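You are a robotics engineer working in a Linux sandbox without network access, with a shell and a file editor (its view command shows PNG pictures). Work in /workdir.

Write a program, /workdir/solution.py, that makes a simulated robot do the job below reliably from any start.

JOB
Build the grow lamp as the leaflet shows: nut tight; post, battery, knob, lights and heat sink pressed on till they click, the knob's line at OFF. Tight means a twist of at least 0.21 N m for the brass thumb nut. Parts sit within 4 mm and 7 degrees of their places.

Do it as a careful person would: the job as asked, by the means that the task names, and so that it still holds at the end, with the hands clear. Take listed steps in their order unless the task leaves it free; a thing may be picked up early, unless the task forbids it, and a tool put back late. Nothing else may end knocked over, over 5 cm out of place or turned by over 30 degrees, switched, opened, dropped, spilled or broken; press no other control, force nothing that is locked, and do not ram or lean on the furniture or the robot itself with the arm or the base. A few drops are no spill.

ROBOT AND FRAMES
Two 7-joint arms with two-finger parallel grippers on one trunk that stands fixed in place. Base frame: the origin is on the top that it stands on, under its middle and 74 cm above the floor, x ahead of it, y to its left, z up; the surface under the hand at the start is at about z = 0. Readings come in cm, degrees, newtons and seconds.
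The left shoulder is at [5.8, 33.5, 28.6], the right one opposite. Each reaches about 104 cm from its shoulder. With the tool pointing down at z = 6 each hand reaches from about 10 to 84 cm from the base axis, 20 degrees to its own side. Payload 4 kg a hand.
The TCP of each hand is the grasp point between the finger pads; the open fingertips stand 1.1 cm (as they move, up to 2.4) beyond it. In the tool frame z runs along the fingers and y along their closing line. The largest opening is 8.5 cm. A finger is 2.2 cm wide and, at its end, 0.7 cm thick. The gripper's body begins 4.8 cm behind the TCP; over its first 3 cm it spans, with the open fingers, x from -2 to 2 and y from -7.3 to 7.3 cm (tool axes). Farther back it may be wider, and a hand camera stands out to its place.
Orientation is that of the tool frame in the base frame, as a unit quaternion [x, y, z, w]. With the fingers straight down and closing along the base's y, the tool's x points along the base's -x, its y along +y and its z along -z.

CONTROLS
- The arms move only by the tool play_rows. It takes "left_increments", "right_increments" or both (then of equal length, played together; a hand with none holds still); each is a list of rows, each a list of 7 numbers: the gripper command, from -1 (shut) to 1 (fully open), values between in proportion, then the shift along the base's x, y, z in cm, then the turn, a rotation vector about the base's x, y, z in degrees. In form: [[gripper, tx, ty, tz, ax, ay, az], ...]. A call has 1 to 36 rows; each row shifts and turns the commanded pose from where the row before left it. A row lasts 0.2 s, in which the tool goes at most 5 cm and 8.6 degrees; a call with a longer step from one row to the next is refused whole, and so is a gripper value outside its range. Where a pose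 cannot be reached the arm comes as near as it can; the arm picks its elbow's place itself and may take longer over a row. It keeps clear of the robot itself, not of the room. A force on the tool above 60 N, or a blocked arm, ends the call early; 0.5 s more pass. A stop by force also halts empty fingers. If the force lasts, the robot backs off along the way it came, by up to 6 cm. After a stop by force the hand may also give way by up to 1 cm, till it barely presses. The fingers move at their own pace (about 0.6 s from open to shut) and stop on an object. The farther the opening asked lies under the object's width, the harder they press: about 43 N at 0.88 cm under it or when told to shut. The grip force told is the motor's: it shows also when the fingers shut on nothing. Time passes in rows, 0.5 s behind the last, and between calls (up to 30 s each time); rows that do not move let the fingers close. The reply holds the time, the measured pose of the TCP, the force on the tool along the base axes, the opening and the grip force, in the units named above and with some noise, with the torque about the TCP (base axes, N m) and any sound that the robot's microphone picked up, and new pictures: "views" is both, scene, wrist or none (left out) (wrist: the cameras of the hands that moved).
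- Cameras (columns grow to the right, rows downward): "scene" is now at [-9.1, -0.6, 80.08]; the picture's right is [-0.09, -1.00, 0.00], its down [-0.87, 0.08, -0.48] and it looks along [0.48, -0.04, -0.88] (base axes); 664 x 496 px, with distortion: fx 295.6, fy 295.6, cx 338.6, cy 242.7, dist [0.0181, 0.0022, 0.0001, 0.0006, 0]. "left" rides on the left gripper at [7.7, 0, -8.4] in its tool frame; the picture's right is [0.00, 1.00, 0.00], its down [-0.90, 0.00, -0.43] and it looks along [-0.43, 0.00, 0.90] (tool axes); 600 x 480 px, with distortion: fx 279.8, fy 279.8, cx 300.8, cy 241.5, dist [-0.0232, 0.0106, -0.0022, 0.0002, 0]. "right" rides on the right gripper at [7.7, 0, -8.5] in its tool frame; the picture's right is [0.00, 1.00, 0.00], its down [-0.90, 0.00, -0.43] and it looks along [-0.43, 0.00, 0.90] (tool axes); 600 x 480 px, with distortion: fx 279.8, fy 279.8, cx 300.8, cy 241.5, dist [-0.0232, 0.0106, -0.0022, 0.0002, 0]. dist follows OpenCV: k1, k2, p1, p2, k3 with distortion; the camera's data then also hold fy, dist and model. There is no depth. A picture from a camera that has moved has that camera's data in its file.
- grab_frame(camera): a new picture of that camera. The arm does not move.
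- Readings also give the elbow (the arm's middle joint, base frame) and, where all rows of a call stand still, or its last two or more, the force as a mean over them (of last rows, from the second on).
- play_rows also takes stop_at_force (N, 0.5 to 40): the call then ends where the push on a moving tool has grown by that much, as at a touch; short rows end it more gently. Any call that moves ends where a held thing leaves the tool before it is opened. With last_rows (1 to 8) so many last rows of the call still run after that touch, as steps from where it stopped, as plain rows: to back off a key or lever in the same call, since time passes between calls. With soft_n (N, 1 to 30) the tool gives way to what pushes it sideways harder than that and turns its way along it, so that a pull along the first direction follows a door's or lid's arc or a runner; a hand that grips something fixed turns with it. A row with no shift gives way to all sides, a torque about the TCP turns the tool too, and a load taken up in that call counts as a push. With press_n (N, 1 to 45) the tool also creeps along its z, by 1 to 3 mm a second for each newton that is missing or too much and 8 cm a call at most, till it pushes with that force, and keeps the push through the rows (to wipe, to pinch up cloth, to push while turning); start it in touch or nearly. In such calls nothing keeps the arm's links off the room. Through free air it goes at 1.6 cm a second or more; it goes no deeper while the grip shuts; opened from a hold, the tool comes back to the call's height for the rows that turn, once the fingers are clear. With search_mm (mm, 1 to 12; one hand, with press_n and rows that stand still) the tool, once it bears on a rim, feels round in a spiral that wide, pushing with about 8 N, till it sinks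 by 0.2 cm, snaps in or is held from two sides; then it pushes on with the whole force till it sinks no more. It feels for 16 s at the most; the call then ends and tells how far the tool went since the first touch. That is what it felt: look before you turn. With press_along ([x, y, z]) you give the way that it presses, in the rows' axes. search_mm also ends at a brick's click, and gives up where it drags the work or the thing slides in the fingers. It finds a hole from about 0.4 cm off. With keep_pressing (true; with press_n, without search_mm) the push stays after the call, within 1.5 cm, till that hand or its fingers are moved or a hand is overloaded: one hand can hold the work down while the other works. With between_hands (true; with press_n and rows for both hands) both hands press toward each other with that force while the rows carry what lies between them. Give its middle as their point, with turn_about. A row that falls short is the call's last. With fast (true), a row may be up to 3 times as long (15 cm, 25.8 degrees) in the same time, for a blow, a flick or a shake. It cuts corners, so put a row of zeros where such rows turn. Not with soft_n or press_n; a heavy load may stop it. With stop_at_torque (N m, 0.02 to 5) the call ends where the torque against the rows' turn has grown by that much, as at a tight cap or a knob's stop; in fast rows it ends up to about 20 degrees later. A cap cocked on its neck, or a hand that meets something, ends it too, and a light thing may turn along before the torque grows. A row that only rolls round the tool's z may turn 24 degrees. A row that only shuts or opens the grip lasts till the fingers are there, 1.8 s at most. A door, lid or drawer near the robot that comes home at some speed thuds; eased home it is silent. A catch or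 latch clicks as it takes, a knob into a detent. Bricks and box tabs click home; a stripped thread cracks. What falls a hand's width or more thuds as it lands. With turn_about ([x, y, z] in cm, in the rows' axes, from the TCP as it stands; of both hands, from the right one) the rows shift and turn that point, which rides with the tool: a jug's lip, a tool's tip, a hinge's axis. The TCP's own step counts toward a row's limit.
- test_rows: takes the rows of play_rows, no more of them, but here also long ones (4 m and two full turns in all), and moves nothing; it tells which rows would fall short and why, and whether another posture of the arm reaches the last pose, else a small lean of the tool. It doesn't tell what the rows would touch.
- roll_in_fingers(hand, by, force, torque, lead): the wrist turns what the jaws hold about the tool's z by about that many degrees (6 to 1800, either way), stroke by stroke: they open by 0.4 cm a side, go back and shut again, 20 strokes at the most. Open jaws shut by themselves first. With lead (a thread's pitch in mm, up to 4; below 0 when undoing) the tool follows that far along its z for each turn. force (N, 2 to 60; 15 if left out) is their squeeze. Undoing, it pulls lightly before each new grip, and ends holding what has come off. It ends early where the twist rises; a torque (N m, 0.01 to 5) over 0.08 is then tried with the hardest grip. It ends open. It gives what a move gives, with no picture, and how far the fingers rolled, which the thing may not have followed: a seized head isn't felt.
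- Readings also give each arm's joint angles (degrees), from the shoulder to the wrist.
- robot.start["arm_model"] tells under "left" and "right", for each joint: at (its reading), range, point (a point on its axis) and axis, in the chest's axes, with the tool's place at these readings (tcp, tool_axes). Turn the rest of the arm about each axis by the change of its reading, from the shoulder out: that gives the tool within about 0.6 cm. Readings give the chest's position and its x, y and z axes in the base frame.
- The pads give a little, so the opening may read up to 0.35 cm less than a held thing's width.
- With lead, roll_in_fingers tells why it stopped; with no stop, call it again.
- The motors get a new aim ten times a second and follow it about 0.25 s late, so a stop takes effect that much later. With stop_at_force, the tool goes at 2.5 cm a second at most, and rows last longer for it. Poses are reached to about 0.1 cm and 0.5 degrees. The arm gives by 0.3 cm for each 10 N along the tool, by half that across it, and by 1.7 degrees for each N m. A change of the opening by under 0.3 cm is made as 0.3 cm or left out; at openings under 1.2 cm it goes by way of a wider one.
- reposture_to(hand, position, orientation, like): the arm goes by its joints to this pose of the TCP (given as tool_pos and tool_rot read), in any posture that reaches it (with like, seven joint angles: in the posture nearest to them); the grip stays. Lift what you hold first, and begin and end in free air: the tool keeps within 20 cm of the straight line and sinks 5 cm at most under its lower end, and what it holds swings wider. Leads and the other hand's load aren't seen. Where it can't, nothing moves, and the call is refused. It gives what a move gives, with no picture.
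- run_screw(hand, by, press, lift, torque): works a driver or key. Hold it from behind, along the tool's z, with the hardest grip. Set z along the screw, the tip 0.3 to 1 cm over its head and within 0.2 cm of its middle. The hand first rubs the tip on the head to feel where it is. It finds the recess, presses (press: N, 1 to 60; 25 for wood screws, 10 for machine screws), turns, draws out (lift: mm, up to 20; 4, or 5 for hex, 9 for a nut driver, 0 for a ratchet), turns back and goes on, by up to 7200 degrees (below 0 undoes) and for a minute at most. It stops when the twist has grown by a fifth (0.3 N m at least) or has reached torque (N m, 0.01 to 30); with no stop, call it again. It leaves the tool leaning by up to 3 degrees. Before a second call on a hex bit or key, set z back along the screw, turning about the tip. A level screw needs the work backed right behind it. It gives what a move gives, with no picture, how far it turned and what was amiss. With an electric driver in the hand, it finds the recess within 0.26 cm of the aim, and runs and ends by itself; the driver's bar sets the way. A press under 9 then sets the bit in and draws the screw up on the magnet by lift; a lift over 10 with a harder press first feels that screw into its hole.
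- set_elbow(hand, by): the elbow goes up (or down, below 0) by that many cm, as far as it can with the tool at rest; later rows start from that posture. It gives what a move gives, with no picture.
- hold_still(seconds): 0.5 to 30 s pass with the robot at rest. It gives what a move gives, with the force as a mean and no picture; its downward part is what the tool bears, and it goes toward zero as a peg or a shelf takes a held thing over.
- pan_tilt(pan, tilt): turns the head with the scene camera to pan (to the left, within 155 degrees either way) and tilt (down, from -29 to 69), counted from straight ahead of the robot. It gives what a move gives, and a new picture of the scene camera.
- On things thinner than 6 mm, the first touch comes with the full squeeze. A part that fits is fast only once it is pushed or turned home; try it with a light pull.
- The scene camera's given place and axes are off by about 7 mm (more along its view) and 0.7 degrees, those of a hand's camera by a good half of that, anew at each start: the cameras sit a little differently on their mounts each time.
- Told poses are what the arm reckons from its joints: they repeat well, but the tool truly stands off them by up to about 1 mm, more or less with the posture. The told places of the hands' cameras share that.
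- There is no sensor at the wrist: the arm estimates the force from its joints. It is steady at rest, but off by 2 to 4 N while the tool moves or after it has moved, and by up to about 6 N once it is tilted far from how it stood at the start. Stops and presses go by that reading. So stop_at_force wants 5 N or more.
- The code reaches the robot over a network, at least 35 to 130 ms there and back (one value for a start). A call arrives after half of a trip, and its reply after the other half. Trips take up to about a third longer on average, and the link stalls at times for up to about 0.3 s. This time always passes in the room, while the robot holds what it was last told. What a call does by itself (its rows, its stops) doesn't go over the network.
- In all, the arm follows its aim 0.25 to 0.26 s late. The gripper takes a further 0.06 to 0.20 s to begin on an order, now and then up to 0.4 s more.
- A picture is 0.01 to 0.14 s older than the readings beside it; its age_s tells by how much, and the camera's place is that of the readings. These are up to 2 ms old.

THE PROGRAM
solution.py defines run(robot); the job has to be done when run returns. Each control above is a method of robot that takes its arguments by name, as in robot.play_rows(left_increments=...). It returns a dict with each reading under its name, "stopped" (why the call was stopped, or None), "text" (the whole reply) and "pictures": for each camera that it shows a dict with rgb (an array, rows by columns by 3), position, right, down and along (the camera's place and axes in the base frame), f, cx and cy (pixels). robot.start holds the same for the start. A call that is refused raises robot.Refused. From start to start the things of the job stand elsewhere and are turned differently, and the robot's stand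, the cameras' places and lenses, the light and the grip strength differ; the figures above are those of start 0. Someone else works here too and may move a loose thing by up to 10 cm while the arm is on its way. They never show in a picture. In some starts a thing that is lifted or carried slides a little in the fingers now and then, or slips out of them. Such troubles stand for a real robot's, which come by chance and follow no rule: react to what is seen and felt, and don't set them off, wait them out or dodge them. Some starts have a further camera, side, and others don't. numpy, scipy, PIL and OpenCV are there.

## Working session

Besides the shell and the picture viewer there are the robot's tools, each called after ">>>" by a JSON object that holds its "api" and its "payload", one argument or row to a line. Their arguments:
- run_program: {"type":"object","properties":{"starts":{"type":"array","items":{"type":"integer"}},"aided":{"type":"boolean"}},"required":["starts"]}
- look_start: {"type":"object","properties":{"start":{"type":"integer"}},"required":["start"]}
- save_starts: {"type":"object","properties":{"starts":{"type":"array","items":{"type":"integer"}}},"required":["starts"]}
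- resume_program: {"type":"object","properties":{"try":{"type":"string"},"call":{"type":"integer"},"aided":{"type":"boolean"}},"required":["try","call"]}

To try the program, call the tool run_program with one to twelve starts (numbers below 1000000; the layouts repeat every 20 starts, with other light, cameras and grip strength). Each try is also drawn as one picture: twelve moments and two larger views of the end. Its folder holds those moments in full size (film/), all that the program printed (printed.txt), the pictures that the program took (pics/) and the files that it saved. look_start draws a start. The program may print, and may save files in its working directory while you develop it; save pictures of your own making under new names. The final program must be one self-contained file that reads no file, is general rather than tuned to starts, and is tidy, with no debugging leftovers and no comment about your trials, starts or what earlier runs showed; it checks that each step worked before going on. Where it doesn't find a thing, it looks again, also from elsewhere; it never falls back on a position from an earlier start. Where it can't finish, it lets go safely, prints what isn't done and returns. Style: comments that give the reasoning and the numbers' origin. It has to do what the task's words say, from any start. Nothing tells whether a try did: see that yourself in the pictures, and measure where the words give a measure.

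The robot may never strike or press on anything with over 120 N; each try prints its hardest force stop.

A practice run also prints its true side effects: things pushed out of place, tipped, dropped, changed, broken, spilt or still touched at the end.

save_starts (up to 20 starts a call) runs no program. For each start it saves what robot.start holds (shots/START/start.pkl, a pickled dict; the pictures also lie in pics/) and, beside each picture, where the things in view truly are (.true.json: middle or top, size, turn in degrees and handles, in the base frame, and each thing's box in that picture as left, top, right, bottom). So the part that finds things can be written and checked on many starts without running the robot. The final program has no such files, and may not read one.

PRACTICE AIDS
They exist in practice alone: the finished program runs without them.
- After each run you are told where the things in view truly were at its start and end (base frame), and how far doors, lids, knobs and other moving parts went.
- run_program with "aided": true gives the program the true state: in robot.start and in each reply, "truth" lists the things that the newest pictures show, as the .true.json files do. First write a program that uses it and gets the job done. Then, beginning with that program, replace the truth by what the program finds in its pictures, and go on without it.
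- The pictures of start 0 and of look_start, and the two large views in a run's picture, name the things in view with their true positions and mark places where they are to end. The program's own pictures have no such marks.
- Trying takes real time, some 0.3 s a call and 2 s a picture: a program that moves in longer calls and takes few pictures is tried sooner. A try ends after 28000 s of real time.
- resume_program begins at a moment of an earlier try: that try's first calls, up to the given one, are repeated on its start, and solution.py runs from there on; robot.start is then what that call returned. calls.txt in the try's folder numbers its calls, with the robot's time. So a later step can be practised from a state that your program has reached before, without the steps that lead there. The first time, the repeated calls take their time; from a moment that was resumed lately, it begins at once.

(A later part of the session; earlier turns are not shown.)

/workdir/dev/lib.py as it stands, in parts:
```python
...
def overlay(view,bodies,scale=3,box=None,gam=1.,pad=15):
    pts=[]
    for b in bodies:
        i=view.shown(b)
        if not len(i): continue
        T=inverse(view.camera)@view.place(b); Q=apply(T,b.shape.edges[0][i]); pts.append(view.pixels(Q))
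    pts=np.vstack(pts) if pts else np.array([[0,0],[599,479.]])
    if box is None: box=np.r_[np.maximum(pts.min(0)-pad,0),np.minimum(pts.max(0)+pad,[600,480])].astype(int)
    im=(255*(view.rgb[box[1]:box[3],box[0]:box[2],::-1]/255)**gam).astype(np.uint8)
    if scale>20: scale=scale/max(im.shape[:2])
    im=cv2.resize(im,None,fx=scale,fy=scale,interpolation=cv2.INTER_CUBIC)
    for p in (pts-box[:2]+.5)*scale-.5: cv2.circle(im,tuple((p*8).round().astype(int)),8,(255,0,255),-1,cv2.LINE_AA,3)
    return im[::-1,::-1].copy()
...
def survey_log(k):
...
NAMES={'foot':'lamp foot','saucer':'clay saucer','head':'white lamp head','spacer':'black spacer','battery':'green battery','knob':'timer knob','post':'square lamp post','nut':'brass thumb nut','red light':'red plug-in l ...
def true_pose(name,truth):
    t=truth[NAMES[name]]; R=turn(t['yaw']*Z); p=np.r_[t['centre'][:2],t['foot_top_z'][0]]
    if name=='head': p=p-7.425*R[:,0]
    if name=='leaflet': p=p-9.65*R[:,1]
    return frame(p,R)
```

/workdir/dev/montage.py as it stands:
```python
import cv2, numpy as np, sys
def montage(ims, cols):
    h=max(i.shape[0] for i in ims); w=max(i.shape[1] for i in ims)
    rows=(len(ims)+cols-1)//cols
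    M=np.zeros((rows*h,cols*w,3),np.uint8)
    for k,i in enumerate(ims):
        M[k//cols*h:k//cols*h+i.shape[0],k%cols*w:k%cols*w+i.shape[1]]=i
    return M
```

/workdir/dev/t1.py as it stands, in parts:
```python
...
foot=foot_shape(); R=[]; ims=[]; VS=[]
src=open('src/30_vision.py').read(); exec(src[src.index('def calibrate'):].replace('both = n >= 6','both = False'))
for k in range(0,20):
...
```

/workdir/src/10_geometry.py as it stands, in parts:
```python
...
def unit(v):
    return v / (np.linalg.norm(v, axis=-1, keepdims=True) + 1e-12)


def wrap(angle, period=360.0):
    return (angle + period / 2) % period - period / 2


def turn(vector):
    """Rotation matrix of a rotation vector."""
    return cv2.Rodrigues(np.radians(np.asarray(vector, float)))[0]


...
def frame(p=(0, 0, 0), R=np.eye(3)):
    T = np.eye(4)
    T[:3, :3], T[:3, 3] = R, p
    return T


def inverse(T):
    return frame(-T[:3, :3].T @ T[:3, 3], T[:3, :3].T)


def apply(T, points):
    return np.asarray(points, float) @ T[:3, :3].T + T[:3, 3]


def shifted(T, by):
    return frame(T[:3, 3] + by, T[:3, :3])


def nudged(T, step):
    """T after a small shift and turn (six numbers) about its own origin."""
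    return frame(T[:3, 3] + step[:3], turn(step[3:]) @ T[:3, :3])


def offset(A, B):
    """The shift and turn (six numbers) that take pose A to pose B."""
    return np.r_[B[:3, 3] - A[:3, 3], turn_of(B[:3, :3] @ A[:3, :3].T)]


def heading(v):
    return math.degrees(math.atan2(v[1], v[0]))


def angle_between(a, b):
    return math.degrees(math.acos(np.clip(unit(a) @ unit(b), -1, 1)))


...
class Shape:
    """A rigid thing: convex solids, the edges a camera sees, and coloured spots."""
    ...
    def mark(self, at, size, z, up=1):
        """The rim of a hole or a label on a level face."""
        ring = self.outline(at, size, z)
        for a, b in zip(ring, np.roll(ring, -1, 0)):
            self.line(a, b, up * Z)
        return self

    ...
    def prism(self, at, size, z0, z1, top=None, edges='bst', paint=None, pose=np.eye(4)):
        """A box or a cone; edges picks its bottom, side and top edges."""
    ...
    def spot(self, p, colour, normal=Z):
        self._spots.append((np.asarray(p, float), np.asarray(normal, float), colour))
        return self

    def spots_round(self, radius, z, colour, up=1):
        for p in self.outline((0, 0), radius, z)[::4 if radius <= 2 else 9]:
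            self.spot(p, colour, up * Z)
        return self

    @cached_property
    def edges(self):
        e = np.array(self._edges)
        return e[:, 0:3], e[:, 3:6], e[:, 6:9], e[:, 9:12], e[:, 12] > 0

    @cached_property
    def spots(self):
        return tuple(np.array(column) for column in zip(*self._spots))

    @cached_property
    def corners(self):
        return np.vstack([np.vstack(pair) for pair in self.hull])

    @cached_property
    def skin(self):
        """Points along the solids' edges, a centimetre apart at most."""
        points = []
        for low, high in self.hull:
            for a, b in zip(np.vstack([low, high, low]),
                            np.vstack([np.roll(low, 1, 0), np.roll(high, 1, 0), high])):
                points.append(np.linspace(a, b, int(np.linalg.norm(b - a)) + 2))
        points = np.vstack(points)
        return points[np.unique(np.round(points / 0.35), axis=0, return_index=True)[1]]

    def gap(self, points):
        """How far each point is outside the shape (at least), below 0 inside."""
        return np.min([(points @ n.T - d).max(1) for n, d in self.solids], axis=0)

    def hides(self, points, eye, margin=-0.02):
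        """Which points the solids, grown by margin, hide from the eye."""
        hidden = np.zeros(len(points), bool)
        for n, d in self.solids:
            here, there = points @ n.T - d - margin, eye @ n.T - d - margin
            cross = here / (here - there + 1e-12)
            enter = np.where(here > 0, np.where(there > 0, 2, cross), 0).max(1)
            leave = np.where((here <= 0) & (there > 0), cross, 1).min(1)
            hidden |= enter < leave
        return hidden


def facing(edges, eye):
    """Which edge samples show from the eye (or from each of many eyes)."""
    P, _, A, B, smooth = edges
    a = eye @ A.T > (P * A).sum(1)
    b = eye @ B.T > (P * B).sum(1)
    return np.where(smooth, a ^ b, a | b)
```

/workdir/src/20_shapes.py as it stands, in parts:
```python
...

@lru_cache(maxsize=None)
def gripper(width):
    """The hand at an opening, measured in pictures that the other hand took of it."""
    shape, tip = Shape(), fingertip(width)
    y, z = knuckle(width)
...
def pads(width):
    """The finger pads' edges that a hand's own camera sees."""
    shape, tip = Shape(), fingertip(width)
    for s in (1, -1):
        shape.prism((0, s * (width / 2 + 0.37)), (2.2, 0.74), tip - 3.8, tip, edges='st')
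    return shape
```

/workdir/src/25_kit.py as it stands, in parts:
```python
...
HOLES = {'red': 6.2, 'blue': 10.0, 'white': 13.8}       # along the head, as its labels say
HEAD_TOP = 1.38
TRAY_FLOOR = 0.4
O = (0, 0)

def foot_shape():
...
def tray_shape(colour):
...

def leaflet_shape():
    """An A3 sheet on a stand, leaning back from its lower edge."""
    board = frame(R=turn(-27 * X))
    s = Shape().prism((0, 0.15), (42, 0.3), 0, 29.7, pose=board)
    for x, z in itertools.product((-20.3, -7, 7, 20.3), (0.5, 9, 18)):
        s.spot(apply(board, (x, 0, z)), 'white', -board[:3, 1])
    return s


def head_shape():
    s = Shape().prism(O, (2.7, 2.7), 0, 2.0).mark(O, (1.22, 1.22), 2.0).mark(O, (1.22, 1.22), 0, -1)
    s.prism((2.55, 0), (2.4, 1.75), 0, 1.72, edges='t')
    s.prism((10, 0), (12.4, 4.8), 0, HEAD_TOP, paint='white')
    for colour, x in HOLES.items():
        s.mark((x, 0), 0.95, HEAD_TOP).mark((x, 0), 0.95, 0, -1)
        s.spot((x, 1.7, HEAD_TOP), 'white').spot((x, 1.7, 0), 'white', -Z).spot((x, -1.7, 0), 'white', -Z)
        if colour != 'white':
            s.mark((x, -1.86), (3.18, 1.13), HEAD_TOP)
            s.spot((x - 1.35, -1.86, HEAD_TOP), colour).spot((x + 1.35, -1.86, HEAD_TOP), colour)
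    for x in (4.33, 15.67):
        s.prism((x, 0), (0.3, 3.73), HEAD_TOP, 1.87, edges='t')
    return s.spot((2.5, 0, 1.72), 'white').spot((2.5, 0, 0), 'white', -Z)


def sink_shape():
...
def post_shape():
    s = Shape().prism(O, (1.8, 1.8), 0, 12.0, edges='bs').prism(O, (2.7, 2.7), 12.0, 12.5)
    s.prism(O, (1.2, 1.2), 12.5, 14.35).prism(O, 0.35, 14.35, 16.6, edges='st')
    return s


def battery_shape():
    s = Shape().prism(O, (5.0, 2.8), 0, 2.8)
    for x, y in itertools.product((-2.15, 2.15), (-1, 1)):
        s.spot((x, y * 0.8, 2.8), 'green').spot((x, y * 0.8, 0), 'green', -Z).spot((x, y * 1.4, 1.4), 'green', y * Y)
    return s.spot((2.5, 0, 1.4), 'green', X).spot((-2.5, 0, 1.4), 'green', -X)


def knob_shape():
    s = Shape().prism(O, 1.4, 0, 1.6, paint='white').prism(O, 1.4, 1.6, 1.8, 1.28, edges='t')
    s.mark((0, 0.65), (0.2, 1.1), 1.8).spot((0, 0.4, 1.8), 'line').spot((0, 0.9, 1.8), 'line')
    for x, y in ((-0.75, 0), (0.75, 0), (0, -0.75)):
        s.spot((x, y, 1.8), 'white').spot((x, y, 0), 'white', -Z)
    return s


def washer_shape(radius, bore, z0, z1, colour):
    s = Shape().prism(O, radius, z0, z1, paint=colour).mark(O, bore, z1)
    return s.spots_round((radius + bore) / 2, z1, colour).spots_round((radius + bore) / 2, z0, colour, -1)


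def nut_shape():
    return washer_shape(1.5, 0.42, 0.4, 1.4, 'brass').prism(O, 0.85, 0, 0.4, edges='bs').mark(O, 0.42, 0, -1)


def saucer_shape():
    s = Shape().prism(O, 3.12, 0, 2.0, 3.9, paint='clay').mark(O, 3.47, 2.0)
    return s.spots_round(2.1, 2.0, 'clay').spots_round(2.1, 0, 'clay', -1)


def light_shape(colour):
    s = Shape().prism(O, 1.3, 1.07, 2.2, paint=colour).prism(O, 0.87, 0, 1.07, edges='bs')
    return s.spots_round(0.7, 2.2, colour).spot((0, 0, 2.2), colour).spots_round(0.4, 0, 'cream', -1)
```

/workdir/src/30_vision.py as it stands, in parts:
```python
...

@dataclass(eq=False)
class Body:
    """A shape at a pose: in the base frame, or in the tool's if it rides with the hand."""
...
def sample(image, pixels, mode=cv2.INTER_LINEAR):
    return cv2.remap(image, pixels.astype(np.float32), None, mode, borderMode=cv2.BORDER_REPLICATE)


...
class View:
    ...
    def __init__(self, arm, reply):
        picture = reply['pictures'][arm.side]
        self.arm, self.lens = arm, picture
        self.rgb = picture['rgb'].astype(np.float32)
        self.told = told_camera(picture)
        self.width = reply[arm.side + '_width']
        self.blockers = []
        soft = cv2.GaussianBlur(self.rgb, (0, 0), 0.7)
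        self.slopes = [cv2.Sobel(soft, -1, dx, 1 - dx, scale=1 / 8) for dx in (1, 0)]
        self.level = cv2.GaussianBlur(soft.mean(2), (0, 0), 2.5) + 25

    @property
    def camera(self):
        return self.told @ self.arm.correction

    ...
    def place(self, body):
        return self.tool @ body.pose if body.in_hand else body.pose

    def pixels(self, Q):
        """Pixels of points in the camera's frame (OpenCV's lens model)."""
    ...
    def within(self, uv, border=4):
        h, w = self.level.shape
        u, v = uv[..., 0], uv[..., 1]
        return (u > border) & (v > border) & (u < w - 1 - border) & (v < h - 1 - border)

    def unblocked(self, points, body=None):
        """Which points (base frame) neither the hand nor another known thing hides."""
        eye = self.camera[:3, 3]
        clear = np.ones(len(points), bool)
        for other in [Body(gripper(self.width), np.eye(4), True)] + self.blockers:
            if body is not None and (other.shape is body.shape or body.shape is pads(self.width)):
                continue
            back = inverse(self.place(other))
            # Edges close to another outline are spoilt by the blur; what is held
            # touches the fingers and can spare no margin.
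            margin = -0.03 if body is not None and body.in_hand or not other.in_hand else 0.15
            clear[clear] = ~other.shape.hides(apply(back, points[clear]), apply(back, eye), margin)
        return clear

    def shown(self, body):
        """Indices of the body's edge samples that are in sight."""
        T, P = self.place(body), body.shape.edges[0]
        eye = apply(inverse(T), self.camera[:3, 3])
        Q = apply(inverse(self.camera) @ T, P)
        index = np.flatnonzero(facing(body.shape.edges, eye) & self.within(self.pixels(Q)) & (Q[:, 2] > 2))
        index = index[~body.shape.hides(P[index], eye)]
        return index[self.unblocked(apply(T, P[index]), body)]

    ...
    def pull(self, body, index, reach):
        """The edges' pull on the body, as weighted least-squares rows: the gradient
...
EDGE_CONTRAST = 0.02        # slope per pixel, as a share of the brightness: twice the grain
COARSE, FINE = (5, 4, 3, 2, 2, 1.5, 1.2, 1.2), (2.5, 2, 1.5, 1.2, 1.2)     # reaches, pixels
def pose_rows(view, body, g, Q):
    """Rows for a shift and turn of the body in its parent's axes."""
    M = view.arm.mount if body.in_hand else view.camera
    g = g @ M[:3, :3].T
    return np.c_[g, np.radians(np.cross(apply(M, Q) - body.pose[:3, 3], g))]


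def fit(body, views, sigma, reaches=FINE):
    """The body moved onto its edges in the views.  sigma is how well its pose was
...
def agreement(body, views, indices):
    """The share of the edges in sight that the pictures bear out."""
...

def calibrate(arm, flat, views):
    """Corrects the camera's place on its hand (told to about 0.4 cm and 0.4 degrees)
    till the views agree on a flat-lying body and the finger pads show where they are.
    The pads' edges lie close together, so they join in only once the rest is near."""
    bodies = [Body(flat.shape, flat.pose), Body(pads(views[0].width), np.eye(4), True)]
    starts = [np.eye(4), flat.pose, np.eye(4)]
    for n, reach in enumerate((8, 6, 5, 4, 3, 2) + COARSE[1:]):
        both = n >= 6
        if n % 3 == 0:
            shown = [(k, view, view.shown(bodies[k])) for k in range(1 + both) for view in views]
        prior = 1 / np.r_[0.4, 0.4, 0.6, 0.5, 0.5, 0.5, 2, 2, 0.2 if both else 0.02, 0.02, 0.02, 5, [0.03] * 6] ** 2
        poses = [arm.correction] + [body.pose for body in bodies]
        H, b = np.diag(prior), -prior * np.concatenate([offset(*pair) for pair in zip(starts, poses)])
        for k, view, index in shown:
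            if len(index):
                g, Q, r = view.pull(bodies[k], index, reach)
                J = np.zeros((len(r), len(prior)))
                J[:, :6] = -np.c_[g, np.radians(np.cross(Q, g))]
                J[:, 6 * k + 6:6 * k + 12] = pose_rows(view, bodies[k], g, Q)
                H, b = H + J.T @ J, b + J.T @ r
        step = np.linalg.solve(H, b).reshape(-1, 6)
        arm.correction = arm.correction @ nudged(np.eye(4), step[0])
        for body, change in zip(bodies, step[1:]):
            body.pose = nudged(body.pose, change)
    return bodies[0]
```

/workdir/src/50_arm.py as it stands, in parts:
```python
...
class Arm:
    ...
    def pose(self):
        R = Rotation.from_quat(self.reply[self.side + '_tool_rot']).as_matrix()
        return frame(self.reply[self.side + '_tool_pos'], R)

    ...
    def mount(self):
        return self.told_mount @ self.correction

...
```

View /workdir/view/a.png

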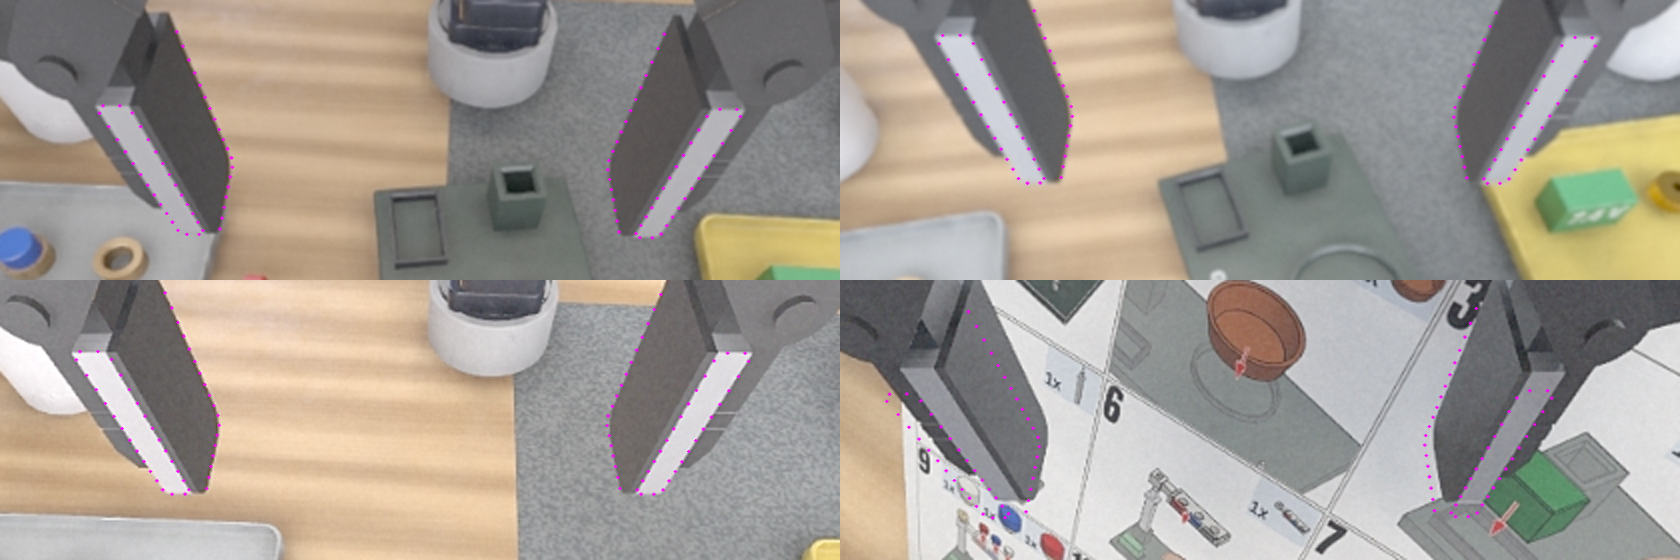

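```bash
cd /workdir; python3 - <<'E'
s=open('src/30_vision.py').read()
s=s[:s.index('def calibrate')]+'''def calibrate(arm, foot, views):
    """Corrects the camera's place on its hand (told to about 0.4 cm and 0.4 degrees)
    till the views agree on the foot.  Blur takes half a pixel off a dark outline,
    so from the survey's height the foot looks 0.2 cm farther off than it is."""
    foot = Body(foot.shape, shifted(foot.pose, -(foot.pose[2, 3] + 0.2) * Z))
    start = foot.pose
    prior = 1 / np.r_[0.4, 0.4, 0.6, 0.5, 0.5, 0.5, 2, 2, 0.02, 0.02, 0.02, 5] ** 2
    for n, reach in enumerate((8, 6, 5) + COARSE):
        if n % 3 == 0:
            indices = [view.shown(foot) for view in views]
        H, b = np.diag(prior), -prior * np.r_[offset(np.eye(4), arm.correction), offset(start, foot.pose)]
        for view, index in zip(views, indices):
            if len(index):
                g, Q, r = view.pull(foot, index, reach)
                J = np.c_[-g, -np.radians(np.cross(Q, g)), pose_rows(view, foot, g, Q)]
                H, b = H + J.T @ J, b + J.T @ r
        step = np.linalg.solve(H, b)
        arm.correction = arm.correction @ nudged(np.eye(4), step[:6])
        foot.pose = nudged(foot.pose, step[6:])
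    return agreement(foot, views, indices)
'''
s=s.replace('''            if body is not None and (other.shape is body.shape or body.shape is pads(self.width)):
                continue
''','''            if body is not None and other.shape is body.shape:
                continue
''')
s=s.replace('''    def shown(self, body):''','''    @cached_property
    def open_pixels(self):
        """1 where the picture shows more than the hand itself."""
        h, w = self.level.shape
        v, u = np.mgrid[3:h:6, 3:w:6].reshape(2, -1)
        rays = np.c_[(u - self.lens['cx']) / self.lens['f'], (v - self.lens['cy']) / self.lens['fy'], np.ones(len(u))]
        hidden = gripper(self.width).hides(apply(self.arm.mount, 30 * rays), self.arm.mount[:3, 3], 0.3)
        return cv2.resize(np.float32(~hidden).reshape(len(range(3, h, 6)), -1), (w, h))

    def likeness(self, colour):
        """How well each pixel fits a colour of the palette, from 0 to 1."""
        if colour not in self._likeness:
            log = np.log(self.soft + 8)
            tone = np.dstack([log[..., 0] - log[..., 1], log[..., 2] - log[..., 1], log.mean(2)])
            low, high = np.float32(PALETTE[colour]).T
            miss = (tone - np.clip(tone, low, high)) / np.float32([0.05, 0.07, 0.15])
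            self._likeness[colour] = np.exp(-(miss ** 2).sum(2) / 2)
        return self._likeness[colour]

    def grain(self, blur):
        """The edges' directions as a field of doubled angles, in which the two sides
        of a line add up and the speckle of a cloth cancels."""
        if blur not in self._grain:
            gx, gy = self.slopes
            field = np.dstack([(gy * gy - gx * gx).sum(2), (-2 * gx * gy).sum(2)])
            field /= ((gx * gx + gy * gy).sum(2) + (1.5 * EDGE_CONTRAST * self.level) ** 2)[..., None]
            self._grain[blur] = cv2.GaussianBlur(field, (0, 0), blur) * math.hypot(1, blur / 2)
        return self._grain[blur]

    def shown(self, body):''')
s=s.replace('''        self.rgb = picture['rgb'].astype(np.float32)
''','')
s=s.replace('''        soft = cv2.GaussianBlur(self.rgb, (0, 0), 0.7)
        self.slopes = [cv2.Sobel(soft, -1, dx, 1 - dx, scale=1 / 8) for dx in (1, 0)]
        self.level = cv2.GaussianBlur(soft.mean(2), (0, 0), 2.5) + 25
''','''        self.soft = cv2.GaussianBlur(picture['rgb'].astype(np.float32), (0, 0), 0.7)
        self.slopes = [cv2.Sobel(self.soft, -1, dx, 1 - dx, scale=1 / 8) for dx in (1, 0)]
        self.level = cv2.GaussianBlur(self.soft.mean(2), (0, 0), 2.5) + 25
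        self._likeness, self._grain = {}, {}
''')
s=s.replace('''@dataclass(eq=False)
class Body:''','''# The ranges of log(red / green), log(blue / green) and log brightness that each
# material takes under the room's lights and the cameras' colour casts.
PALETTE = {
    'olive': ((-0.17, -0.03), (-0.11, 0.0), (3.9, 4.85)),
    'clay': ((0.42, 0.66), (-0.6, -0.2), (3.8, 5.0)),
    'white': ((-0.05, 0.09), (-0.25, 0.04), (5.25, 5.6)),
    'shaded': ((-0.06, 0.14), (-0.36, 0.06), (4.7, 5.6)),       # the side of a white thing
    'red': ((0.7, 1.6), (-0.25, 0.08), (3.9, 5.2)),
    'line': ((0.14, 1.6), (-0.18, 0.08), (4.2, 5.5)),           # red, blurred with white
    'blue': ((-0.7, -0.15), (0.4, 1.0), (4.0, 5.2)),
    'label': ((-0.7, -0.05), (0.15, 1.0), (4.3, 5.4)),          # blue, blurred with white
    'black': ((-0.12, 0.16), (-0.5, 0.18), (2.0, 4.25)),
    'green': ((-0.8, -0.28), (-0.78, -0.35), (4.0, 5.15)),
    'brass': ((0.17, 0.45), (-2.6, -0.78), (3.9, 5.1)),
    'wood': ((0.14, 0.4), (-0.6, -0.2), (4.3, 5.35)),
    'cream': ((-0.03, 0.12), (-0.6, -0.15), (4.6, 5.6)),
    'yellow': ((0.07, 0.22), (-0.85, -0.62), (4.6, 5.35)),
    'grey': ((-0.08, 0.04), (-0.04, 0.07), (4.8, 5.35)),
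}


@dataclass(eq=False)
class Body:''')
s=s.replace('''            back = inverse(self.place(other))
''','''            back = inverse(self.place(other))
''')
open('src/30_vision.py','w').write(s)
s=open('src/20_shapes.py').read()
s=s[:s.index('\n\n@lru_cache(maxsize=None)\ndef pads')]
open('src/20_shapes.py','w').write(s)
g=open('src/10_geometry.py').read()
g=g.replace('''    @cached_property
    def skin(self):''','''    @cached_property
    def middle(self):
        return (self.corners.min(0) + self.corners.max(0)) / 2

    @cached_property
    def radius(self):
        return np.linalg.norm(self.corners - self.middle, axis=1).max()

    @cached_property
    def skin(self):''')
g=g.replace('''        hidden = np.zeros(len(points), bool)
        for n, d in self.solids:
''','''        hidden = np.zeros(len(points), bool)
        rays = unit(points - eye)
        if not (np.linalg.norm(np.cross(rays, self.middle - eye), axis=1) < self.radius + 0.5).any():
            return hidden
        for n, d in self.solids:
''')
open('src/10_geometry.py','w').write(g)
k=open('src/25_kit.py').read()
k=k.replace("s.prism((10, 0), (12.4, 4.8), 0, HEAD_TOP, paint='white')","s.prism((10, 0), (12.4, 4.8), 0, HEAD_TOP)")
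k=k.replace('''        if colour != 'white':
            s.mark((x, -1.86), (3.18, 1.13), HEAD_TOP)
            s.spot((x - 1.35, -1.86, HEAD_TOP), colour).spot((x + 1.35, -1.86, HEAD_TOP), colour)
''','''    for x, colour in ((HOLES['red'], 'line'), (HOLES['blue'], 'label')):
        s.mark((x, -1.86), (3.18, 1.13), HEAD_TOP)
        s.spot((x - 1.2, -1.86, HEAD_TOP), colour).spot((x + 1.2, -1.86, HEAD_TOP), colour)
''').replace("    for colour, x in HOLES.items():\n        s.mark((x, 0), 0.95","    for x in HOLES.values():\n        s.mark((x, 0), 0.95")
k=k.replace("s = Shape().prism(O, 1.4, 0, 1.6, paint='white')","s = Shape().prism(O, 1.4, 0, 1.6, paint='shaded')")
k=k.replace("    s.mark((0, 0.65), (0.2, 1.1), 1.8).spot((0, 0.4, 1.8), 'line').spot((0, 0.9, 1.8), 'line')\n","    s.mark((0, 0.65), (0.2, 1.1), 1.8)\n")
k=k.replace("s = Shape().prism(O, 1.3, 1.07, 2.2, paint=colour).prism","s = Shape().prism(O, 1.3, 1.07, 2.2, paint='shaded' if colour == 'white' else colour)\n    s.prism")
k=k.replace("s.spot(apply(board, (x, 0, z)), 'white',","s.spot(apply(board, (x, 0, z)), 'shaded',")
k+='''

UPRIGHT, UPSIDE_DOWN, ON_SIDE = (0, 0, 0), (180, 0, 0), (90, 0, 0)


@dataclass(eq=False)
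class Kind:
    """What is known of a thing before it is seen."""
    shape: Shape
    period: float               # the turn about its z after which it is the same; 0 if round
    rests: tuple = (UPRIGHT,)   # the ways that it can lie


ANY_WAY = (UPRIGHT, UPSIDE_DOWN, ON_SIDE)
KINDS = {
    'foot': Kind(foot_shape(), 360),
    'yellow tray': Kind(tray_shape('yellow'), 180),
    'grey tray': Kind(tray_shape('grey'), 180),
    'leaflet': Kind(leaflet_shape(), 360),
    'holder': Kind(Shape().prism(O, (3.3, 3.3), 0, 3.0, paint='wood'), 90),
    'ring': Kind(washer_shape(1.6, 0.96, 0, 1.04, 'wood'), 0),
    'saucer': Kind(saucer_shape(), 0, (UPRIGHT, UPSIDE_DOWN)),
    'battery': Kind(battery_shape(), 180, (UPRIGHT, ON_SIDE, (0, 90, 0))),
    'knob': Kind(knob_shape(), 0, ANY_WAY),
    'post': Kind(post_shape(), 90, (UPRIGHT, (88, 0, 0))),
    'head': Kind(head_shape(), 360, ANY_WAY + ((-90, 0, 0),)),
    'spacer': Kind(washer_shape(1.1, 0.65, 0, 0.8, 'black'), 0, (UPRIGHT, ON_SIDE)),
    'nut': Kind(nut_shape(), 0, ANY_WAY),
    **{colour + ' light': Kind(light_shape(colour), 0, ANY_WAY) for colour in HOLES},
    'heat sink': Kind(sink_shape(), 180, ANY_WAY),
}
'''
open('src/25_kit.py','w').write(k)
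E
sed -i 's/view.rgb\[/view.lens["rgb"][/' dev/lib.py
cat > src/35_search.py <<'E'


# ---------------------------------------------------------------- finding things

def colour_match(shape, R, places, views):
    """For the shape turned by R with its middle at each of the places: the share
    of its spots in sight that have their colours."""
    if not shape.spots:
        return np.ones(len(places))
    P, N, colours = shape.spots
    P, N = (P - shape.middle) @ R.T, N @ R.T
    found, sought = np.zeros(len(places)), np.full(len(places), 1.0)
    for view in views:
        back = inverse(view.camera)
        middles = apply(back, places)
        some = np.flatnonzero(view.within(view.pixels(middles), -20 * shape.radius) & (middles[:, 2] > 5))
        for part in np.array_split(some, len(some) // 8000 + 1) if len(some) else ():
            front = unit(view.camera[:3, 3] - places[part]) @ N.T > 0.3
            for colour in set(colours):
                k = (colours == colour) & front.any(0)
                if k.any():
                    uv = view.pixels(np.float32(middles[part])[:, None] + np.float32(P[k] @ back[:3, :3].T))
                    weight = front[:, k] * view.within(uv) * sample(view.open_pixels, uv)
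                    found[part] += (weight * sample(view.likeness(colour), uv)).sum(1)
                    sought[part] += weight.sum(1)
    return found / sought


def edge_match(shape, R, places, views, step):
    """The same for its edges: how well they run with the pictures' grain, blurred
    to suit the step between the places."""
    edges = [column[::len(column) // 160 + 1] for column in shape.edges]
    found, sought = np.zeros(len(places)), np.full(len(places), 10.0)
    for view in views:
        back = inverse(view.camera)
        middles = apply(back, places)
        some = np.flatnonzero(view.within(view.pixels(middles), -20 * shape.radius) & (middles[:, 2] > 5))
        P, along = (np.float32(v @ R.T @ back[:3, :3].T) for v in (edges[0] - shape.middle, edges[1]))
        for part in np.array_split(some, len(some) // 4000 + 1) if len(some) else ():
            Q = np.float32(middles[part])[:, None] + P
            uv = view.pixels(Q)
            du, dv = np.moveaxis(along[:, :2] - Q[..., :2] / Q[..., 2:] * along[:, 2:], 2, 0)
            front = facing(edges, (view.camera[:3, 3] - places[part]) @ R + shape.middle)
            weight = front * view.within(uv) * sample(view.open_pixels, uv)
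            blur = round(0.55 * step * view.lens['f'] / np.median(middles[part, 2]) + 0.5)
            grain = sample(view.grain(min(blur, 8)), uv)
            run = (grain[..., 0] * (du * du - dv * dv) + grain[..., 1] * 2 * du * dv) / (du * du + dv * dv + 1e-9)
            found[part] += (weight * np.minimum(run, 0.8)).sum(1)
            sought[part] += weight.sum(1)
    return found / sought


def best_views(point, views, count=5):
    """The views that show a point from nearest by."""
    def distance(view):
        Q = apply(inverse(view.camera), point)
        return np.linalg.norm(Q) + 100 * (Q[2] < 2 or not view.within(view.pixels(Q), 20))
    return sorted(views, key=distance)[:count]


def middle_of(body):
    return apply(body.pose, body.shape.middle)


def merit(body, views):
    """How far both edges and colours bear a fitted body out."""
    return body.score * colour_match(body.shape, body.pose[:3, :3], middle_of(body)[None], views)[0] ** 0.5


def search(kind, views, ground, rests=None, count=6):
    """Tries the thing at every place and heading, first by colour, then by edges, and
    fits the best few.  ground(step) gives the places where it might stand."""
    shape = kind.shape
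    step = float(np.clip(shape.radius / 11, 0.35, 1.2))
    places, tries = ground(step), []
    for rest in rests or kind.rests:
        period = kind.period if rest == UPRIGHT or rest == UPSIDE_DOWN else 360
        for yaw in np.linspace(0, period, int(math.radians(period) * shape.radius / step / 1.5) + 1, endpoint=False):
            R = turn(yaw * Z) @ turn(rest)
            middles = places - ((shape.corners - shape.middle) @ R[2]).min() * Z
            colour = colour_match(shape, R, middles, views)
            good = np.flatnonzero(colour > max(0.3, 0.6 * colour.max(initial=0)))
            worth = colour[good] ** 0.5 * edge_match(shape, R, middles[good], views, step)
            tries += [(worth[i], frame(middles[good[i]] - R @ shape.middle, R)) for i in np.argsort(-worth)[:60]]
    tries.sort(key=lambda t: -t[0])
    starts = []
    for worth, T in tries:
        if len(starts) == count or worth < 0.55 * tries[0][0]:
            break
        if all(np.linalg.norm(apply(T, shape.middle) - apply(S, shape.middle)) > 3 * step
               or angle_between(T[:3, 2], S[:3, 2]) > 40
               or kind.period and abs(wrap(offset(S, T)[5], kind.period)) > 30 for S in starts):
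            starts.append(T)
    found = []
    for T in starts:
        near = best_views(apply(T, shape.middle), views)
        body = fit(Body(shape, T), near, [step, step, 0.1, 0.3, 0.3, 8], (6 * step + 3,) + COARSE)
        body.score = merit(body, near)
        found.append(body)
    return sorted(found, key=lambda body: -body.score)
E
sed -i 's/        return tuple(np.array(column) for column in zip(\*self._spots))/        return tuple(np.array(column) for column in zip(*self._spots))/' src/10_geometry.py
cat > dev/t3.py <<'E'
from lib import *
import time
for k in map(int,sys.argv[1:]):
    L,arms,views,truth=survey_log(k); B={}
    def box(x0,x1,y0,y1):
        def ground(step):
            P=np.mgrid[x0:x1:step,y0:y1:step,0:1].reshape(3,-1).T
            for n,b in B.items():
                q=apply(inverse(b.pose),P)
                if 'tray' in n: P[(np.abs(q[:,:2])<[12.5,14.5]).all(1),2]=.4
                if n=='leaflet': P=P[q[:,1]<0]
            return P
        return ground
    for n in ['foot','yellow tray','grey tray','leaflet']+[n for n in NAMES if n not in('foot','yellow tray','grey tray','leaflet','post')]:
        t=time.time(); g={'foot':box(15,50,-25,15),'yellow tray':box(20,45,5,45),'grey tray':box(20,45,-55,-15),'leaflet':box(45,70,-25,15)}.get(n) or box(8,56,-62,55)
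        F=search(KINDS[n],views[:4]+views[7:11] if n in('foot','leaflet') else views,g); t=time.time()-t
        if n=='foot':
            for a in arms.values(): calibrate(a,F[0],[v for v in views if v.arm is a])
        B[n]=F[0]; T=true_pose(n,truth); c=np.array(truth[NAMES[n]]['centre'])
        d=lambda b: np.linalg.norm((middle_of(b)-c)[:2]) if n!='leaflet' else np.linalg.norm(offset(T,b.pose)[:2])
        print(k,f'{n:12s} {t:.1f}s',' '.join(f'{b.score:.2f}@{d(b):.1f}/{angle_between(b.pose[:3,2],Z):.0f}'+(f'/{wrap(offset(T,b.pose)[5],KINDS[n].period):.0f}' if KINDS[n].period else '') for b in F[:4]))
E
export OMP_NUM_THREADS=1; python3 dev/t3.py 15
```

```text
15 foot         4.9s 0.37@0.1/2/-1 0.26@1.3/0/28 0.22@4.5/1/-154 0.21@4.8/1/138
15 yellow tray  2.4s 0.90@0.1/1/0 0.57@3.5/0/1 0.35@2.7/0/-90
15 grey tray    1.9s 0.95@0.1/0/0 0.64@3.9/0/0
15 leaflet      3.2s 0.65@0.5/1/1 0.63@10.0/0/0 0.61@4.2/0/0 0.50@10.9/0/-2
15 saucer       1.9s 0.83@0.2/0 0.57@0.3/0 0.52@0.2/1 0.47@0.4/180
15 head         21.6s 0.82@0.1/0/0 0.58@0.1/178/2 0.49@5.1/179/1 0.28@1.1/180/-0
15 spacer       7.1s 0.67@63.4/90 0.67@66.9/90 0.67@65.8/90 0.67@0.1/0
15 battery      25.6s 0.74@0.1/0/0 0.72@0.1/90/0 0.72@0.1/90/53
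15 knob         17.5s 0.64@0.1/180 0.57@0.1/0 0.45@58.2/180 0.39@65.0/90
15 nut          9.4s 0.83@0.1/0 0.59@0.1/180 0.32@0.9/90
15 red light    9.1s 0.77@0.1/0 0.76@0.1/0 0.34@0.6/90 0.32@0.7/90
15 blue light   9.4s 0.75@0.1/0 0.43@0.9/90 0.43@0.9/90 0.29@79.5/90
15 white light  12.2s 0.61@0.3/0 0.60@1.2/90 0.54@75.6/0 0.38@12.8/90
15 heat sink    17.5s 0.67@0.1/0/0 0.67@0.1/0/0 0.62@1.2/88/0 0.61@0.1/180/0
```

```bash
cd /workdir
python3 - <<'E'
k=open('src/25_kit.py').read()
k=k.replace('''def leaflet_shape():''','''def yellow_tray_shape():
    """With the post's holder and the spacer's peg."""
    s = tray_shape('yellow').prism(HOLDER, (3.3, 3.3), TRAY_FLOOR, 3.4, paint='wood')
    return s.prism((-6, -8), 0.33, TRAY_FLOOR, 1.4, edges='t')


def grey_tray_shape():
    """With three wooden rings for the lights."""
    s = tray_shape('grey')
    for x in (-6.5, 0, 6.5):
        s.prism((x, -8.5), 1.6, TRAY_FLOOR, 1.44, paint='wood')
    return s


def leaflet_shape():''')
k=k.replace("TRAY_FLOOR = 0.4\n","TRAY_FLOOR, HOLDER = 0.4, (5.5, 2.0)\n")
k=k.replace("s.prism(O, 0.87, 0, 1.07, edges='bs')","s.prism(O, 0.87, 0, 1.07, edges='bs', paint='cream')")
k=k[:k.index('@dataclass(eq=False)\nclass Kind')]+'''@dataclass(eq=False)
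class Kind:
    """What is known of a thing before it is seen."""
    shape: Shape
    period: float               # the turn about its z after which it is the same; 0 if round
    colour: str = None          # a colour that always shows near its middle
    rests: tuple = (UPRIGHT,)   # the ways that it can lie


ANY_WAY = (UPRIGHT, UPSIDE_DOWN, ON_SIDE)
KINDS = {
    'foot': Kind(foot_shape(), 360),
    'yellow tray': Kind(yellow_tray_shape(), 360),
    'grey tray': Kind(grey_tray_shape(), 360),
    'leaflet': Kind(leaflet_shape(), 360),
    'saucer': Kind(saucer_shape(), 0, 'clay', (UPRIGHT, UPSIDE_DOWN)),
    'battery': Kind(battery_shape(), 180, 'green', (UPRIGHT, ON_SIDE, (0, 90, 0))),
    'knob': Kind(knob_shape(), 0, 'white', ANY_WAY),
    'post': Kind(post_shape(), 90, None, (UPRIGHT, (88, 0, 0))),
    'head': Kind(head_shape(), 360, 'white', ANY_WAY + ((-90, 0, 0),)),
    'spacer': Kind(washer_shape(1.1, 0.65, 0, 0.8, 'black'), 0, 'black', (UPRIGHT, ON_SIDE)),
    'nut': Kind(nut_shape(), 0, 'brass', ANY_WAY),
    **{colour + ' light': Kind(light_shape(colour), 0, colour, ANY_WAY) for colour in HOLES},
    'heat sink': Kind(sink_shape(), 180, 'black', ANY_WAY),
}
'''
open('src/25_kit.py','w').write(k)
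E
cat > src/35_search.py <<'E'


# ---------------------------------------------------------------- finding things

def batches(places, views, radius):
    """Each view with batches of the places that it shows, in its camera's frame."""
    for view in views:
        back = inverse(view.camera)
        middles = np.float32(apply(back, places))
        some = np.flatnonzero(view.within(view.pixels(middles), -8 * radius) & (middles[:, 2] > 5))
        for i in range(0, len(some), 4000):
            yield view, back[:3, :3], some[i:i + 4000], middles[some[i:i + 4000], None]


def colour_near(colour, places, views):
    """The share of the views that show the colour close to each place."""
    cross = np.vstack([0 * X, 0.85 * np.eye(3), -0.85 * np.eye(3)])
    found, sought = np.zeros(len(places)), np.full(len(places), 0.2)
    for view, back, some, middles in batches(places, views, 0):
        uv = view.pixels(middles + np.float32(cross @ back.T))
        weight = sample(view.open_pixels, uv[:, :1])[:, 0]
        found[some] += weight * sample(view.likeness(colour), uv).max(1)
        sought[some] += weight
    return found / sought


def colour_match(shape, R, places, views):
    """For the shape turned by R with its middle at each of the places: the share
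    of its spots facing the cameras that have their colours."""
    if not shape.spots:
        return np.ones(len(places))
    P, N, colours = shape.spots
    P, N = (P - shape.middle) @ R.T, N @ R.T
    found, sought = np.zeros(len(places)), np.ones(len(places))
    for view, back, some, middles in batches(places, views, shape.radius):
        front = unit(view.camera[:3, 3] - places[some]) @ N.T > 0.3
        for colour in set(colours[front.any(0)]):
            k = (colours == colour) & front.any(0)
            uv = view.pixels(middles + np.float32(P[k] @ back.T))
            weight = front[:, k] * view.within(uv) * sample(view.open_pixels, uv)
            found[some] += (weight * sample(view.likeness(colour), uv)).sum(1)
            sought[some] += weight.sum(1)
    return found / sought


def edge_match(shape, R, places, views, step):
    """The same for its edges: how well they run with the pictures' grain, blurred
    to suit the step between the places."""
    edges = [column[::len(column) // 160 + 1] for column in shape.edges]
    found, sought = np.zeros(len(places)), np.full(len(places), 10.0)
    for view, back, some, middles in batches(places, views, shape.radius):
        front = facing(edges, (view.camera[:3, 3] - places[some]) @ R + shape.middle)
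        k = front.any(0)
        P, along = (np.float32(v[k] @ R.T @ back.T) for v in (edges[0] - shape.middle, edges[1]))
        Q = middles + P
        uv = view.pixels(Q)
        du, dv = np.moveaxis(along[:, :2] - Q[..., :2] / np.maximum(Q[..., 2:], 1) * along[:, 2:], 2, 0)
        weight = front[:, k] * view.within(uv) * sample(view.open_pixels, uv)
        blur = round(0.55 * step * view.lens['f'] / np.median(middles[..., 2]) + 0.5)
        grain = sample(view.grain(min(blur, 8)), uv)
        run = (grain[..., 0] * (du * du - dv * dv) + grain[..., 1] * 2 * du * dv) / (du * du + dv * dv + 1e-9)
        found[some] += (weight * np.minimum(run, 0.8)).sum(1)
        sought[some] += weight.sum(1)
    return found / sought


def best_views(point, views, count=4):
    """The views that show a point from nearest by."""
    def distance(view):
        Q = apply(inverse(view.camera), point)
        uv = view.pixels(Q)
        shown = Q[2] > 2 and view.within(uv, 20) and sample(view.open_pixels, uv[None, None])[0, 0] > 0.5
        return np.linalg.norm(Q) + 100 * (not shown)
    return sorted(views, key=distance)[:count]


def middle_of(body):
    return apply(body.pose, body.shape.middle)


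def colours_shown(body, views):
    """The share of the body's spots in plain sight that have their colours."""
    found, sought = 0.3, 0.3
    for view in views if body.shape.spots else ():
        P, N, colours = body.shape.spots
        T = view.place(body)
        eye = apply(inverse(T), view.camera[:3, 3])
        uv = view.pixels(apply(inverse(view.camera) @ T, P))
        seen = ((unit(eye - P) * N).sum(1) > 0.3) & view.within(uv) & ~body.shape.hides(P, eye, -0.08)
        for k in np.flatnonzero(seen & view.unblocked(apply(T, P), body)):
            found += sample(view.likeness(colours[k]), uv[None, k:k + 1])[0, 0]
            sought += 1
    return found / sought


def read_line(knob, views):
    """The knob turned so that its line lies on the reddest ray of its top, and how
    clearly that ray stands out, from 0 to 1."""
    angles = np.radians(np.arange(0, 360, 2))
    rays = np.array([np.c_[-r * np.sin(angles), r * np.cos(angles), np.full(180, 1.8)] for r in (0.45, 0.65, 0.85, 1.05)])
    redness, total = np.zeros(180), 1e-9
    for view in views:
        T = view.place(knob)
        eye = apply(inverse(T), view.camera[:3, 3]) - 1.8 * Z
        uv = view.pixels(apply(inverse(view.camera) @ T, rays))
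        if unit(eye)[2] > 0.25 and view.within(uv).all():
            rgb, weight = sample(view.soft, uv) + 8, 1 / (eye @ eye)
            seen = view.unblocked(apply(T, rays.reshape(-1, 3)), knob).reshape(4, -1)
            redness += weight * (seen * np.log(rgb[..., 0] / rgb[..., 1])).mean(0)
            total += weight
    redness = (redness - np.median(redness)) / total
    peak = np.maximum(redness - 0.6 * redness.max(), 0)
    T = knob.pose @ frame(R=turn(heading([peak @ np.cos(angles), peak @ np.sin(angles)]) * Z))
    return Body(knob.shape, T, knob.in_hand, knob.score), min(redness.max() / 0.08, 1)


def appraise(body, views, sigma, reaches=COARSE):
    """The body fitted, with a score for how far edges and colours bear it out."""
    body = fit(body, views, sigma, reaches)
    if body.shape is KINDS['knob'].shape:
        body, line = read_line(body, views)
        body = fit(body, views, np.minimum(sigma, 0.5), FINE[2:])
        upright = views[0].place(body)[2, 2] > 0.5
        body.score *= 0.6 + 0.4 * line if upright else 0.9
    body.score *= colours_shown(body, views) ** 0.5
    return body


def search(kind, views, ground, rests=None):
    """Tries the thing at every place and heading, first by colour, then by edges, and
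    fits the best few.  ground(step) gives the places where it might stand."""
    shape = kind.shape
    step = float(np.clip(shape.radius / 11, 0.35, 1.2))
    places, starts = ground(step), []
    if kind.colour:
        share = colour_near(kind.colour, places + shape.middle[2] * Z, views)
        places = places[share > max(0.35, 0.7 * share.max(initial=0))]
    for rest in rests or kind.rests:
        period = kind.period if rest in (UPRIGHT, UPSIDE_DOWN) else 360
        tries = []
        for yaw in np.linspace(0, period, int(math.radians(period) * shape.radius / step / 1.5) + 1, endpoint=False):
            R = turn(yaw * Z) @ turn(rest)
            middles = places - ((shape.corners - shape.middle) @ R[2]).min() * Z
            colour = colour_match(shape, R, middles, views)
            good = np.flatnonzero(colour > max(0.3, 0.6 * colour.max(initial=0)))
            worth = colour[good] ** 0.5 * edge_match(shape, R, middles[good], views, step)
            tries += [(worth[i], yaw, middles[good[i]], R) for i in np.argsort(-worth)[:40]]
        kept = []
        for one in sorted(tries, key=lambda t: -t[0]):
            if len(kept) < 3 and all(np.linalg.norm(one[2] - other[2]) > 4 * step
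                                     or abs(wrap(one[1] - other[1], period or 1)) > 40 for other in kept):
                kept.append(one)
        starts += kept
    found = []
    for worth, _, middle, R in starts:
        if worth > 0.6 * max(start[0] for start in starts):
            body = Body(shape, frame(middle - R @ shape.middle, R))
            found.append(appraise(body, best_views(middle, views), [step, step, 0.1, 0.3, 0.3, 8], (6 * step + 2,) + COARSE))
    return found
E
cat > dev/t3.py <<'E'
from lib import *
import time
out=open(f'view/t3_{sys.argv[1]}.txt','w')
for k in map(int,sys.argv[1:]):
    L,arms,views,truth=survey_log(k); B={}
    def box(x0,x1,y0,y1):
        def ground(step):
            P=np.mgrid[x0:x1:step,y0:y1:step,0:1].reshape(3,-1).T
            for n,b in B.items():
                q=apply(inverse(b.pose),P)
                if 'tray' in n: P[(np.abs(q[:,:2])<[12.5,14.5]).all(1),2]=.4
                elif n=='foot': P[(np.abs(q[:,:2])<[11.5,7]).all(1),2]=1.2
                elif n=='leaflet': P=P[q[:,1]<0]
                else:
                    near=np.linalg.norm(q-b.shape.middle,axis=1)<b.shape.radius+2; near[near]=b.shape.gap(q[near]+.5*b.pose[2,:3])<.3; P=P[~near]
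            return P
        return ground
    for n in ['foot','yellow tray','grey tray','leaflet','post','saucer','head','heat sink','battery','knob','nut','red light','blue light','white light','spacer']:
        t=time.time(); g={'foot':box(15,50,-25,15),'yellow tray':box(20,45,5,45),'grey tray':box(20,45,-55,-15),'leaflet':box(45,70,-25,15)}.get(n) or box(8,56,-62,55)
        if n=='post': h=apply(B['yellow tray'].pose,(*HOLDER,0)); g=box(h[0]-.8,h[0]+.8,h[1]-.8,h[1]+.8)
        F=search(KINDS[n],views[:4]+views[7:11] if n in('foot','leaflet') else views,g); t=time.time()-t
        F.sort(key=lambda b:-b.score)
        if not F: print(k,n,'NONE',file=out); continue
        if n=='foot':
            for a in arms.values(): calibrate(a,F[0],[v for v in views if v.arm is a])
            F[0]=appraise(F[0],views[:4]+views[7:11],[.5,.5,.01,.01,.01,2])
        B[n]=F[0]; T=true_pose(n,truth); c=np.array(truth[NAMES[n]]['centre'])
        for v in views: v.blockers=list(B.values())
        d=lambda b: np.linalg.norm((middle_of(b)-c)[:2]) if n!='leaflet' else np.linalg.norm(offset(T,b.pose)[:2])
        per=KINDS[n].period or (n=='knob')*360
        print(k,f'{n:12s} {t:.1f}s',' '.join(f'{b.score:.2f}@{d(b):.1f}/{angle_between(b.pose[:3,2],Z):.0f}'+(f'/{wrap(offset(T,b.pose)[5],per):.0f}' if per else '') for b in F[:4]),file=out,flush=True)
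E
export OMP_NUM_THREADS=1; python3 dev/t3.py 15 & python3 dev/t3.py 4; wait; cat view/t3_15.txt view/t3_4.txt
```

```text
15 foot         2.7s 0.70@0.1/1/0
15 yellow tray  3.6s 0.80@0.1/1/0 0.58@0.1/1/-180
15 grey tray    3.8s 0.89@0.1/1/0 0.32@0.4/1/-178
15 leaflet      2.3s 0.73@0.2/1/-0 0.71@10.0/0/-0 0.56@4.5/0/0
15 post         0.6s 0.72@0.1/0/0
15 saucer       1.0s 0.89@0.1/0 0.48@0.3/180 0.46@0.7/0
15 head         5.7s 0.88@0.1/0/0 0.62@0.1/178/3 0.54@5.1/180/0 0.24@1.1/180/0
15 heat sink    4.5s 0.71@0.1/0/0 0.64@1.2/88/0 0.61@0.1/180/0 0.58@0.9/0/0
15 battery      2.1s 0.79@0.2/0/0 0.76@0.2/90/53 0.76@0.2/90/0
15 knob         2.7s 0.80@0.1/0/2 0.70@0.1/180/-0 0.59@75.9/180/0 0.44@75.9/0/152
15 nut          1.8s 0.87@0.2/0 0.61@0.2/180
15 red light    0.8s 0.83@0.1/0 0.26@0.5/90
15 blue light   1.2s 0.75@0.1/0 0.33@0.7/90
15 white light  1.7s 0.73@0.1/90 0.59@0.3/0 0.56@1.1/90 0.42@0.6/90
15 spacer       1.3s 0.70@0.1/0 0.37@40.5/90
4 foot         2.7s 0.68@0.1/1/-0 0.26@1.8/1/-47
4 yellow tray  3.4s 0.79@0.3/1/0 0.70@0.3/0/-180
4 grey tray    4.4s 0.79@0.2/1/0 0.51@0.2/1/-180
4 leaflet      2.8s 0.88@0.0/1/-0 0.72@3.7/0/0 0.51@10.8/1/-2
4 post         0.6s 0.63@0.1/0/-1
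4 saucer       1.0s 0.79@0.1/0 0.51@0.3/180 0.46@0.5/0
4 head         4.7s 0.82@0.0/0/0 0.59@0.1/179/2
4 heat sink    6.4s 0.76@1.1/89/-0 0.73@0.0/0/-0 0.70@1.0/91/-54 0.62@1.1/90/-1
4 battery      1.8s 0.82@0.0/0/1 0.76@0.0/90/1 0.76@0.0/90/53
4 knob         2.1s 0.80@0.1/0/0 0.73@0.0/180/-0 0.56@70.0/180/-0 0.48@0.2/90/-55
4 nut          2.1s 0.84@0.1/0 0.61@0.1/180 0.35@0.2/90
4 red light    1.0s 0.66@0.2/90 0.45@0.1/0 0.28@0.2/180 0.16@0.9/90
4 blue light   1.0s 0.86@0.1/0 0.27@0.7/90 0.25@0.9/90 0.21@1.1/90
4 white light  1.3s 0.82@0.1/0 0.38@0.9/90 0.37@0.9/90 0.19@70.1/0
4 spacer       1.6s 0.70@63.9/90 0.69@65.3/90 0.63@67.8/90
```

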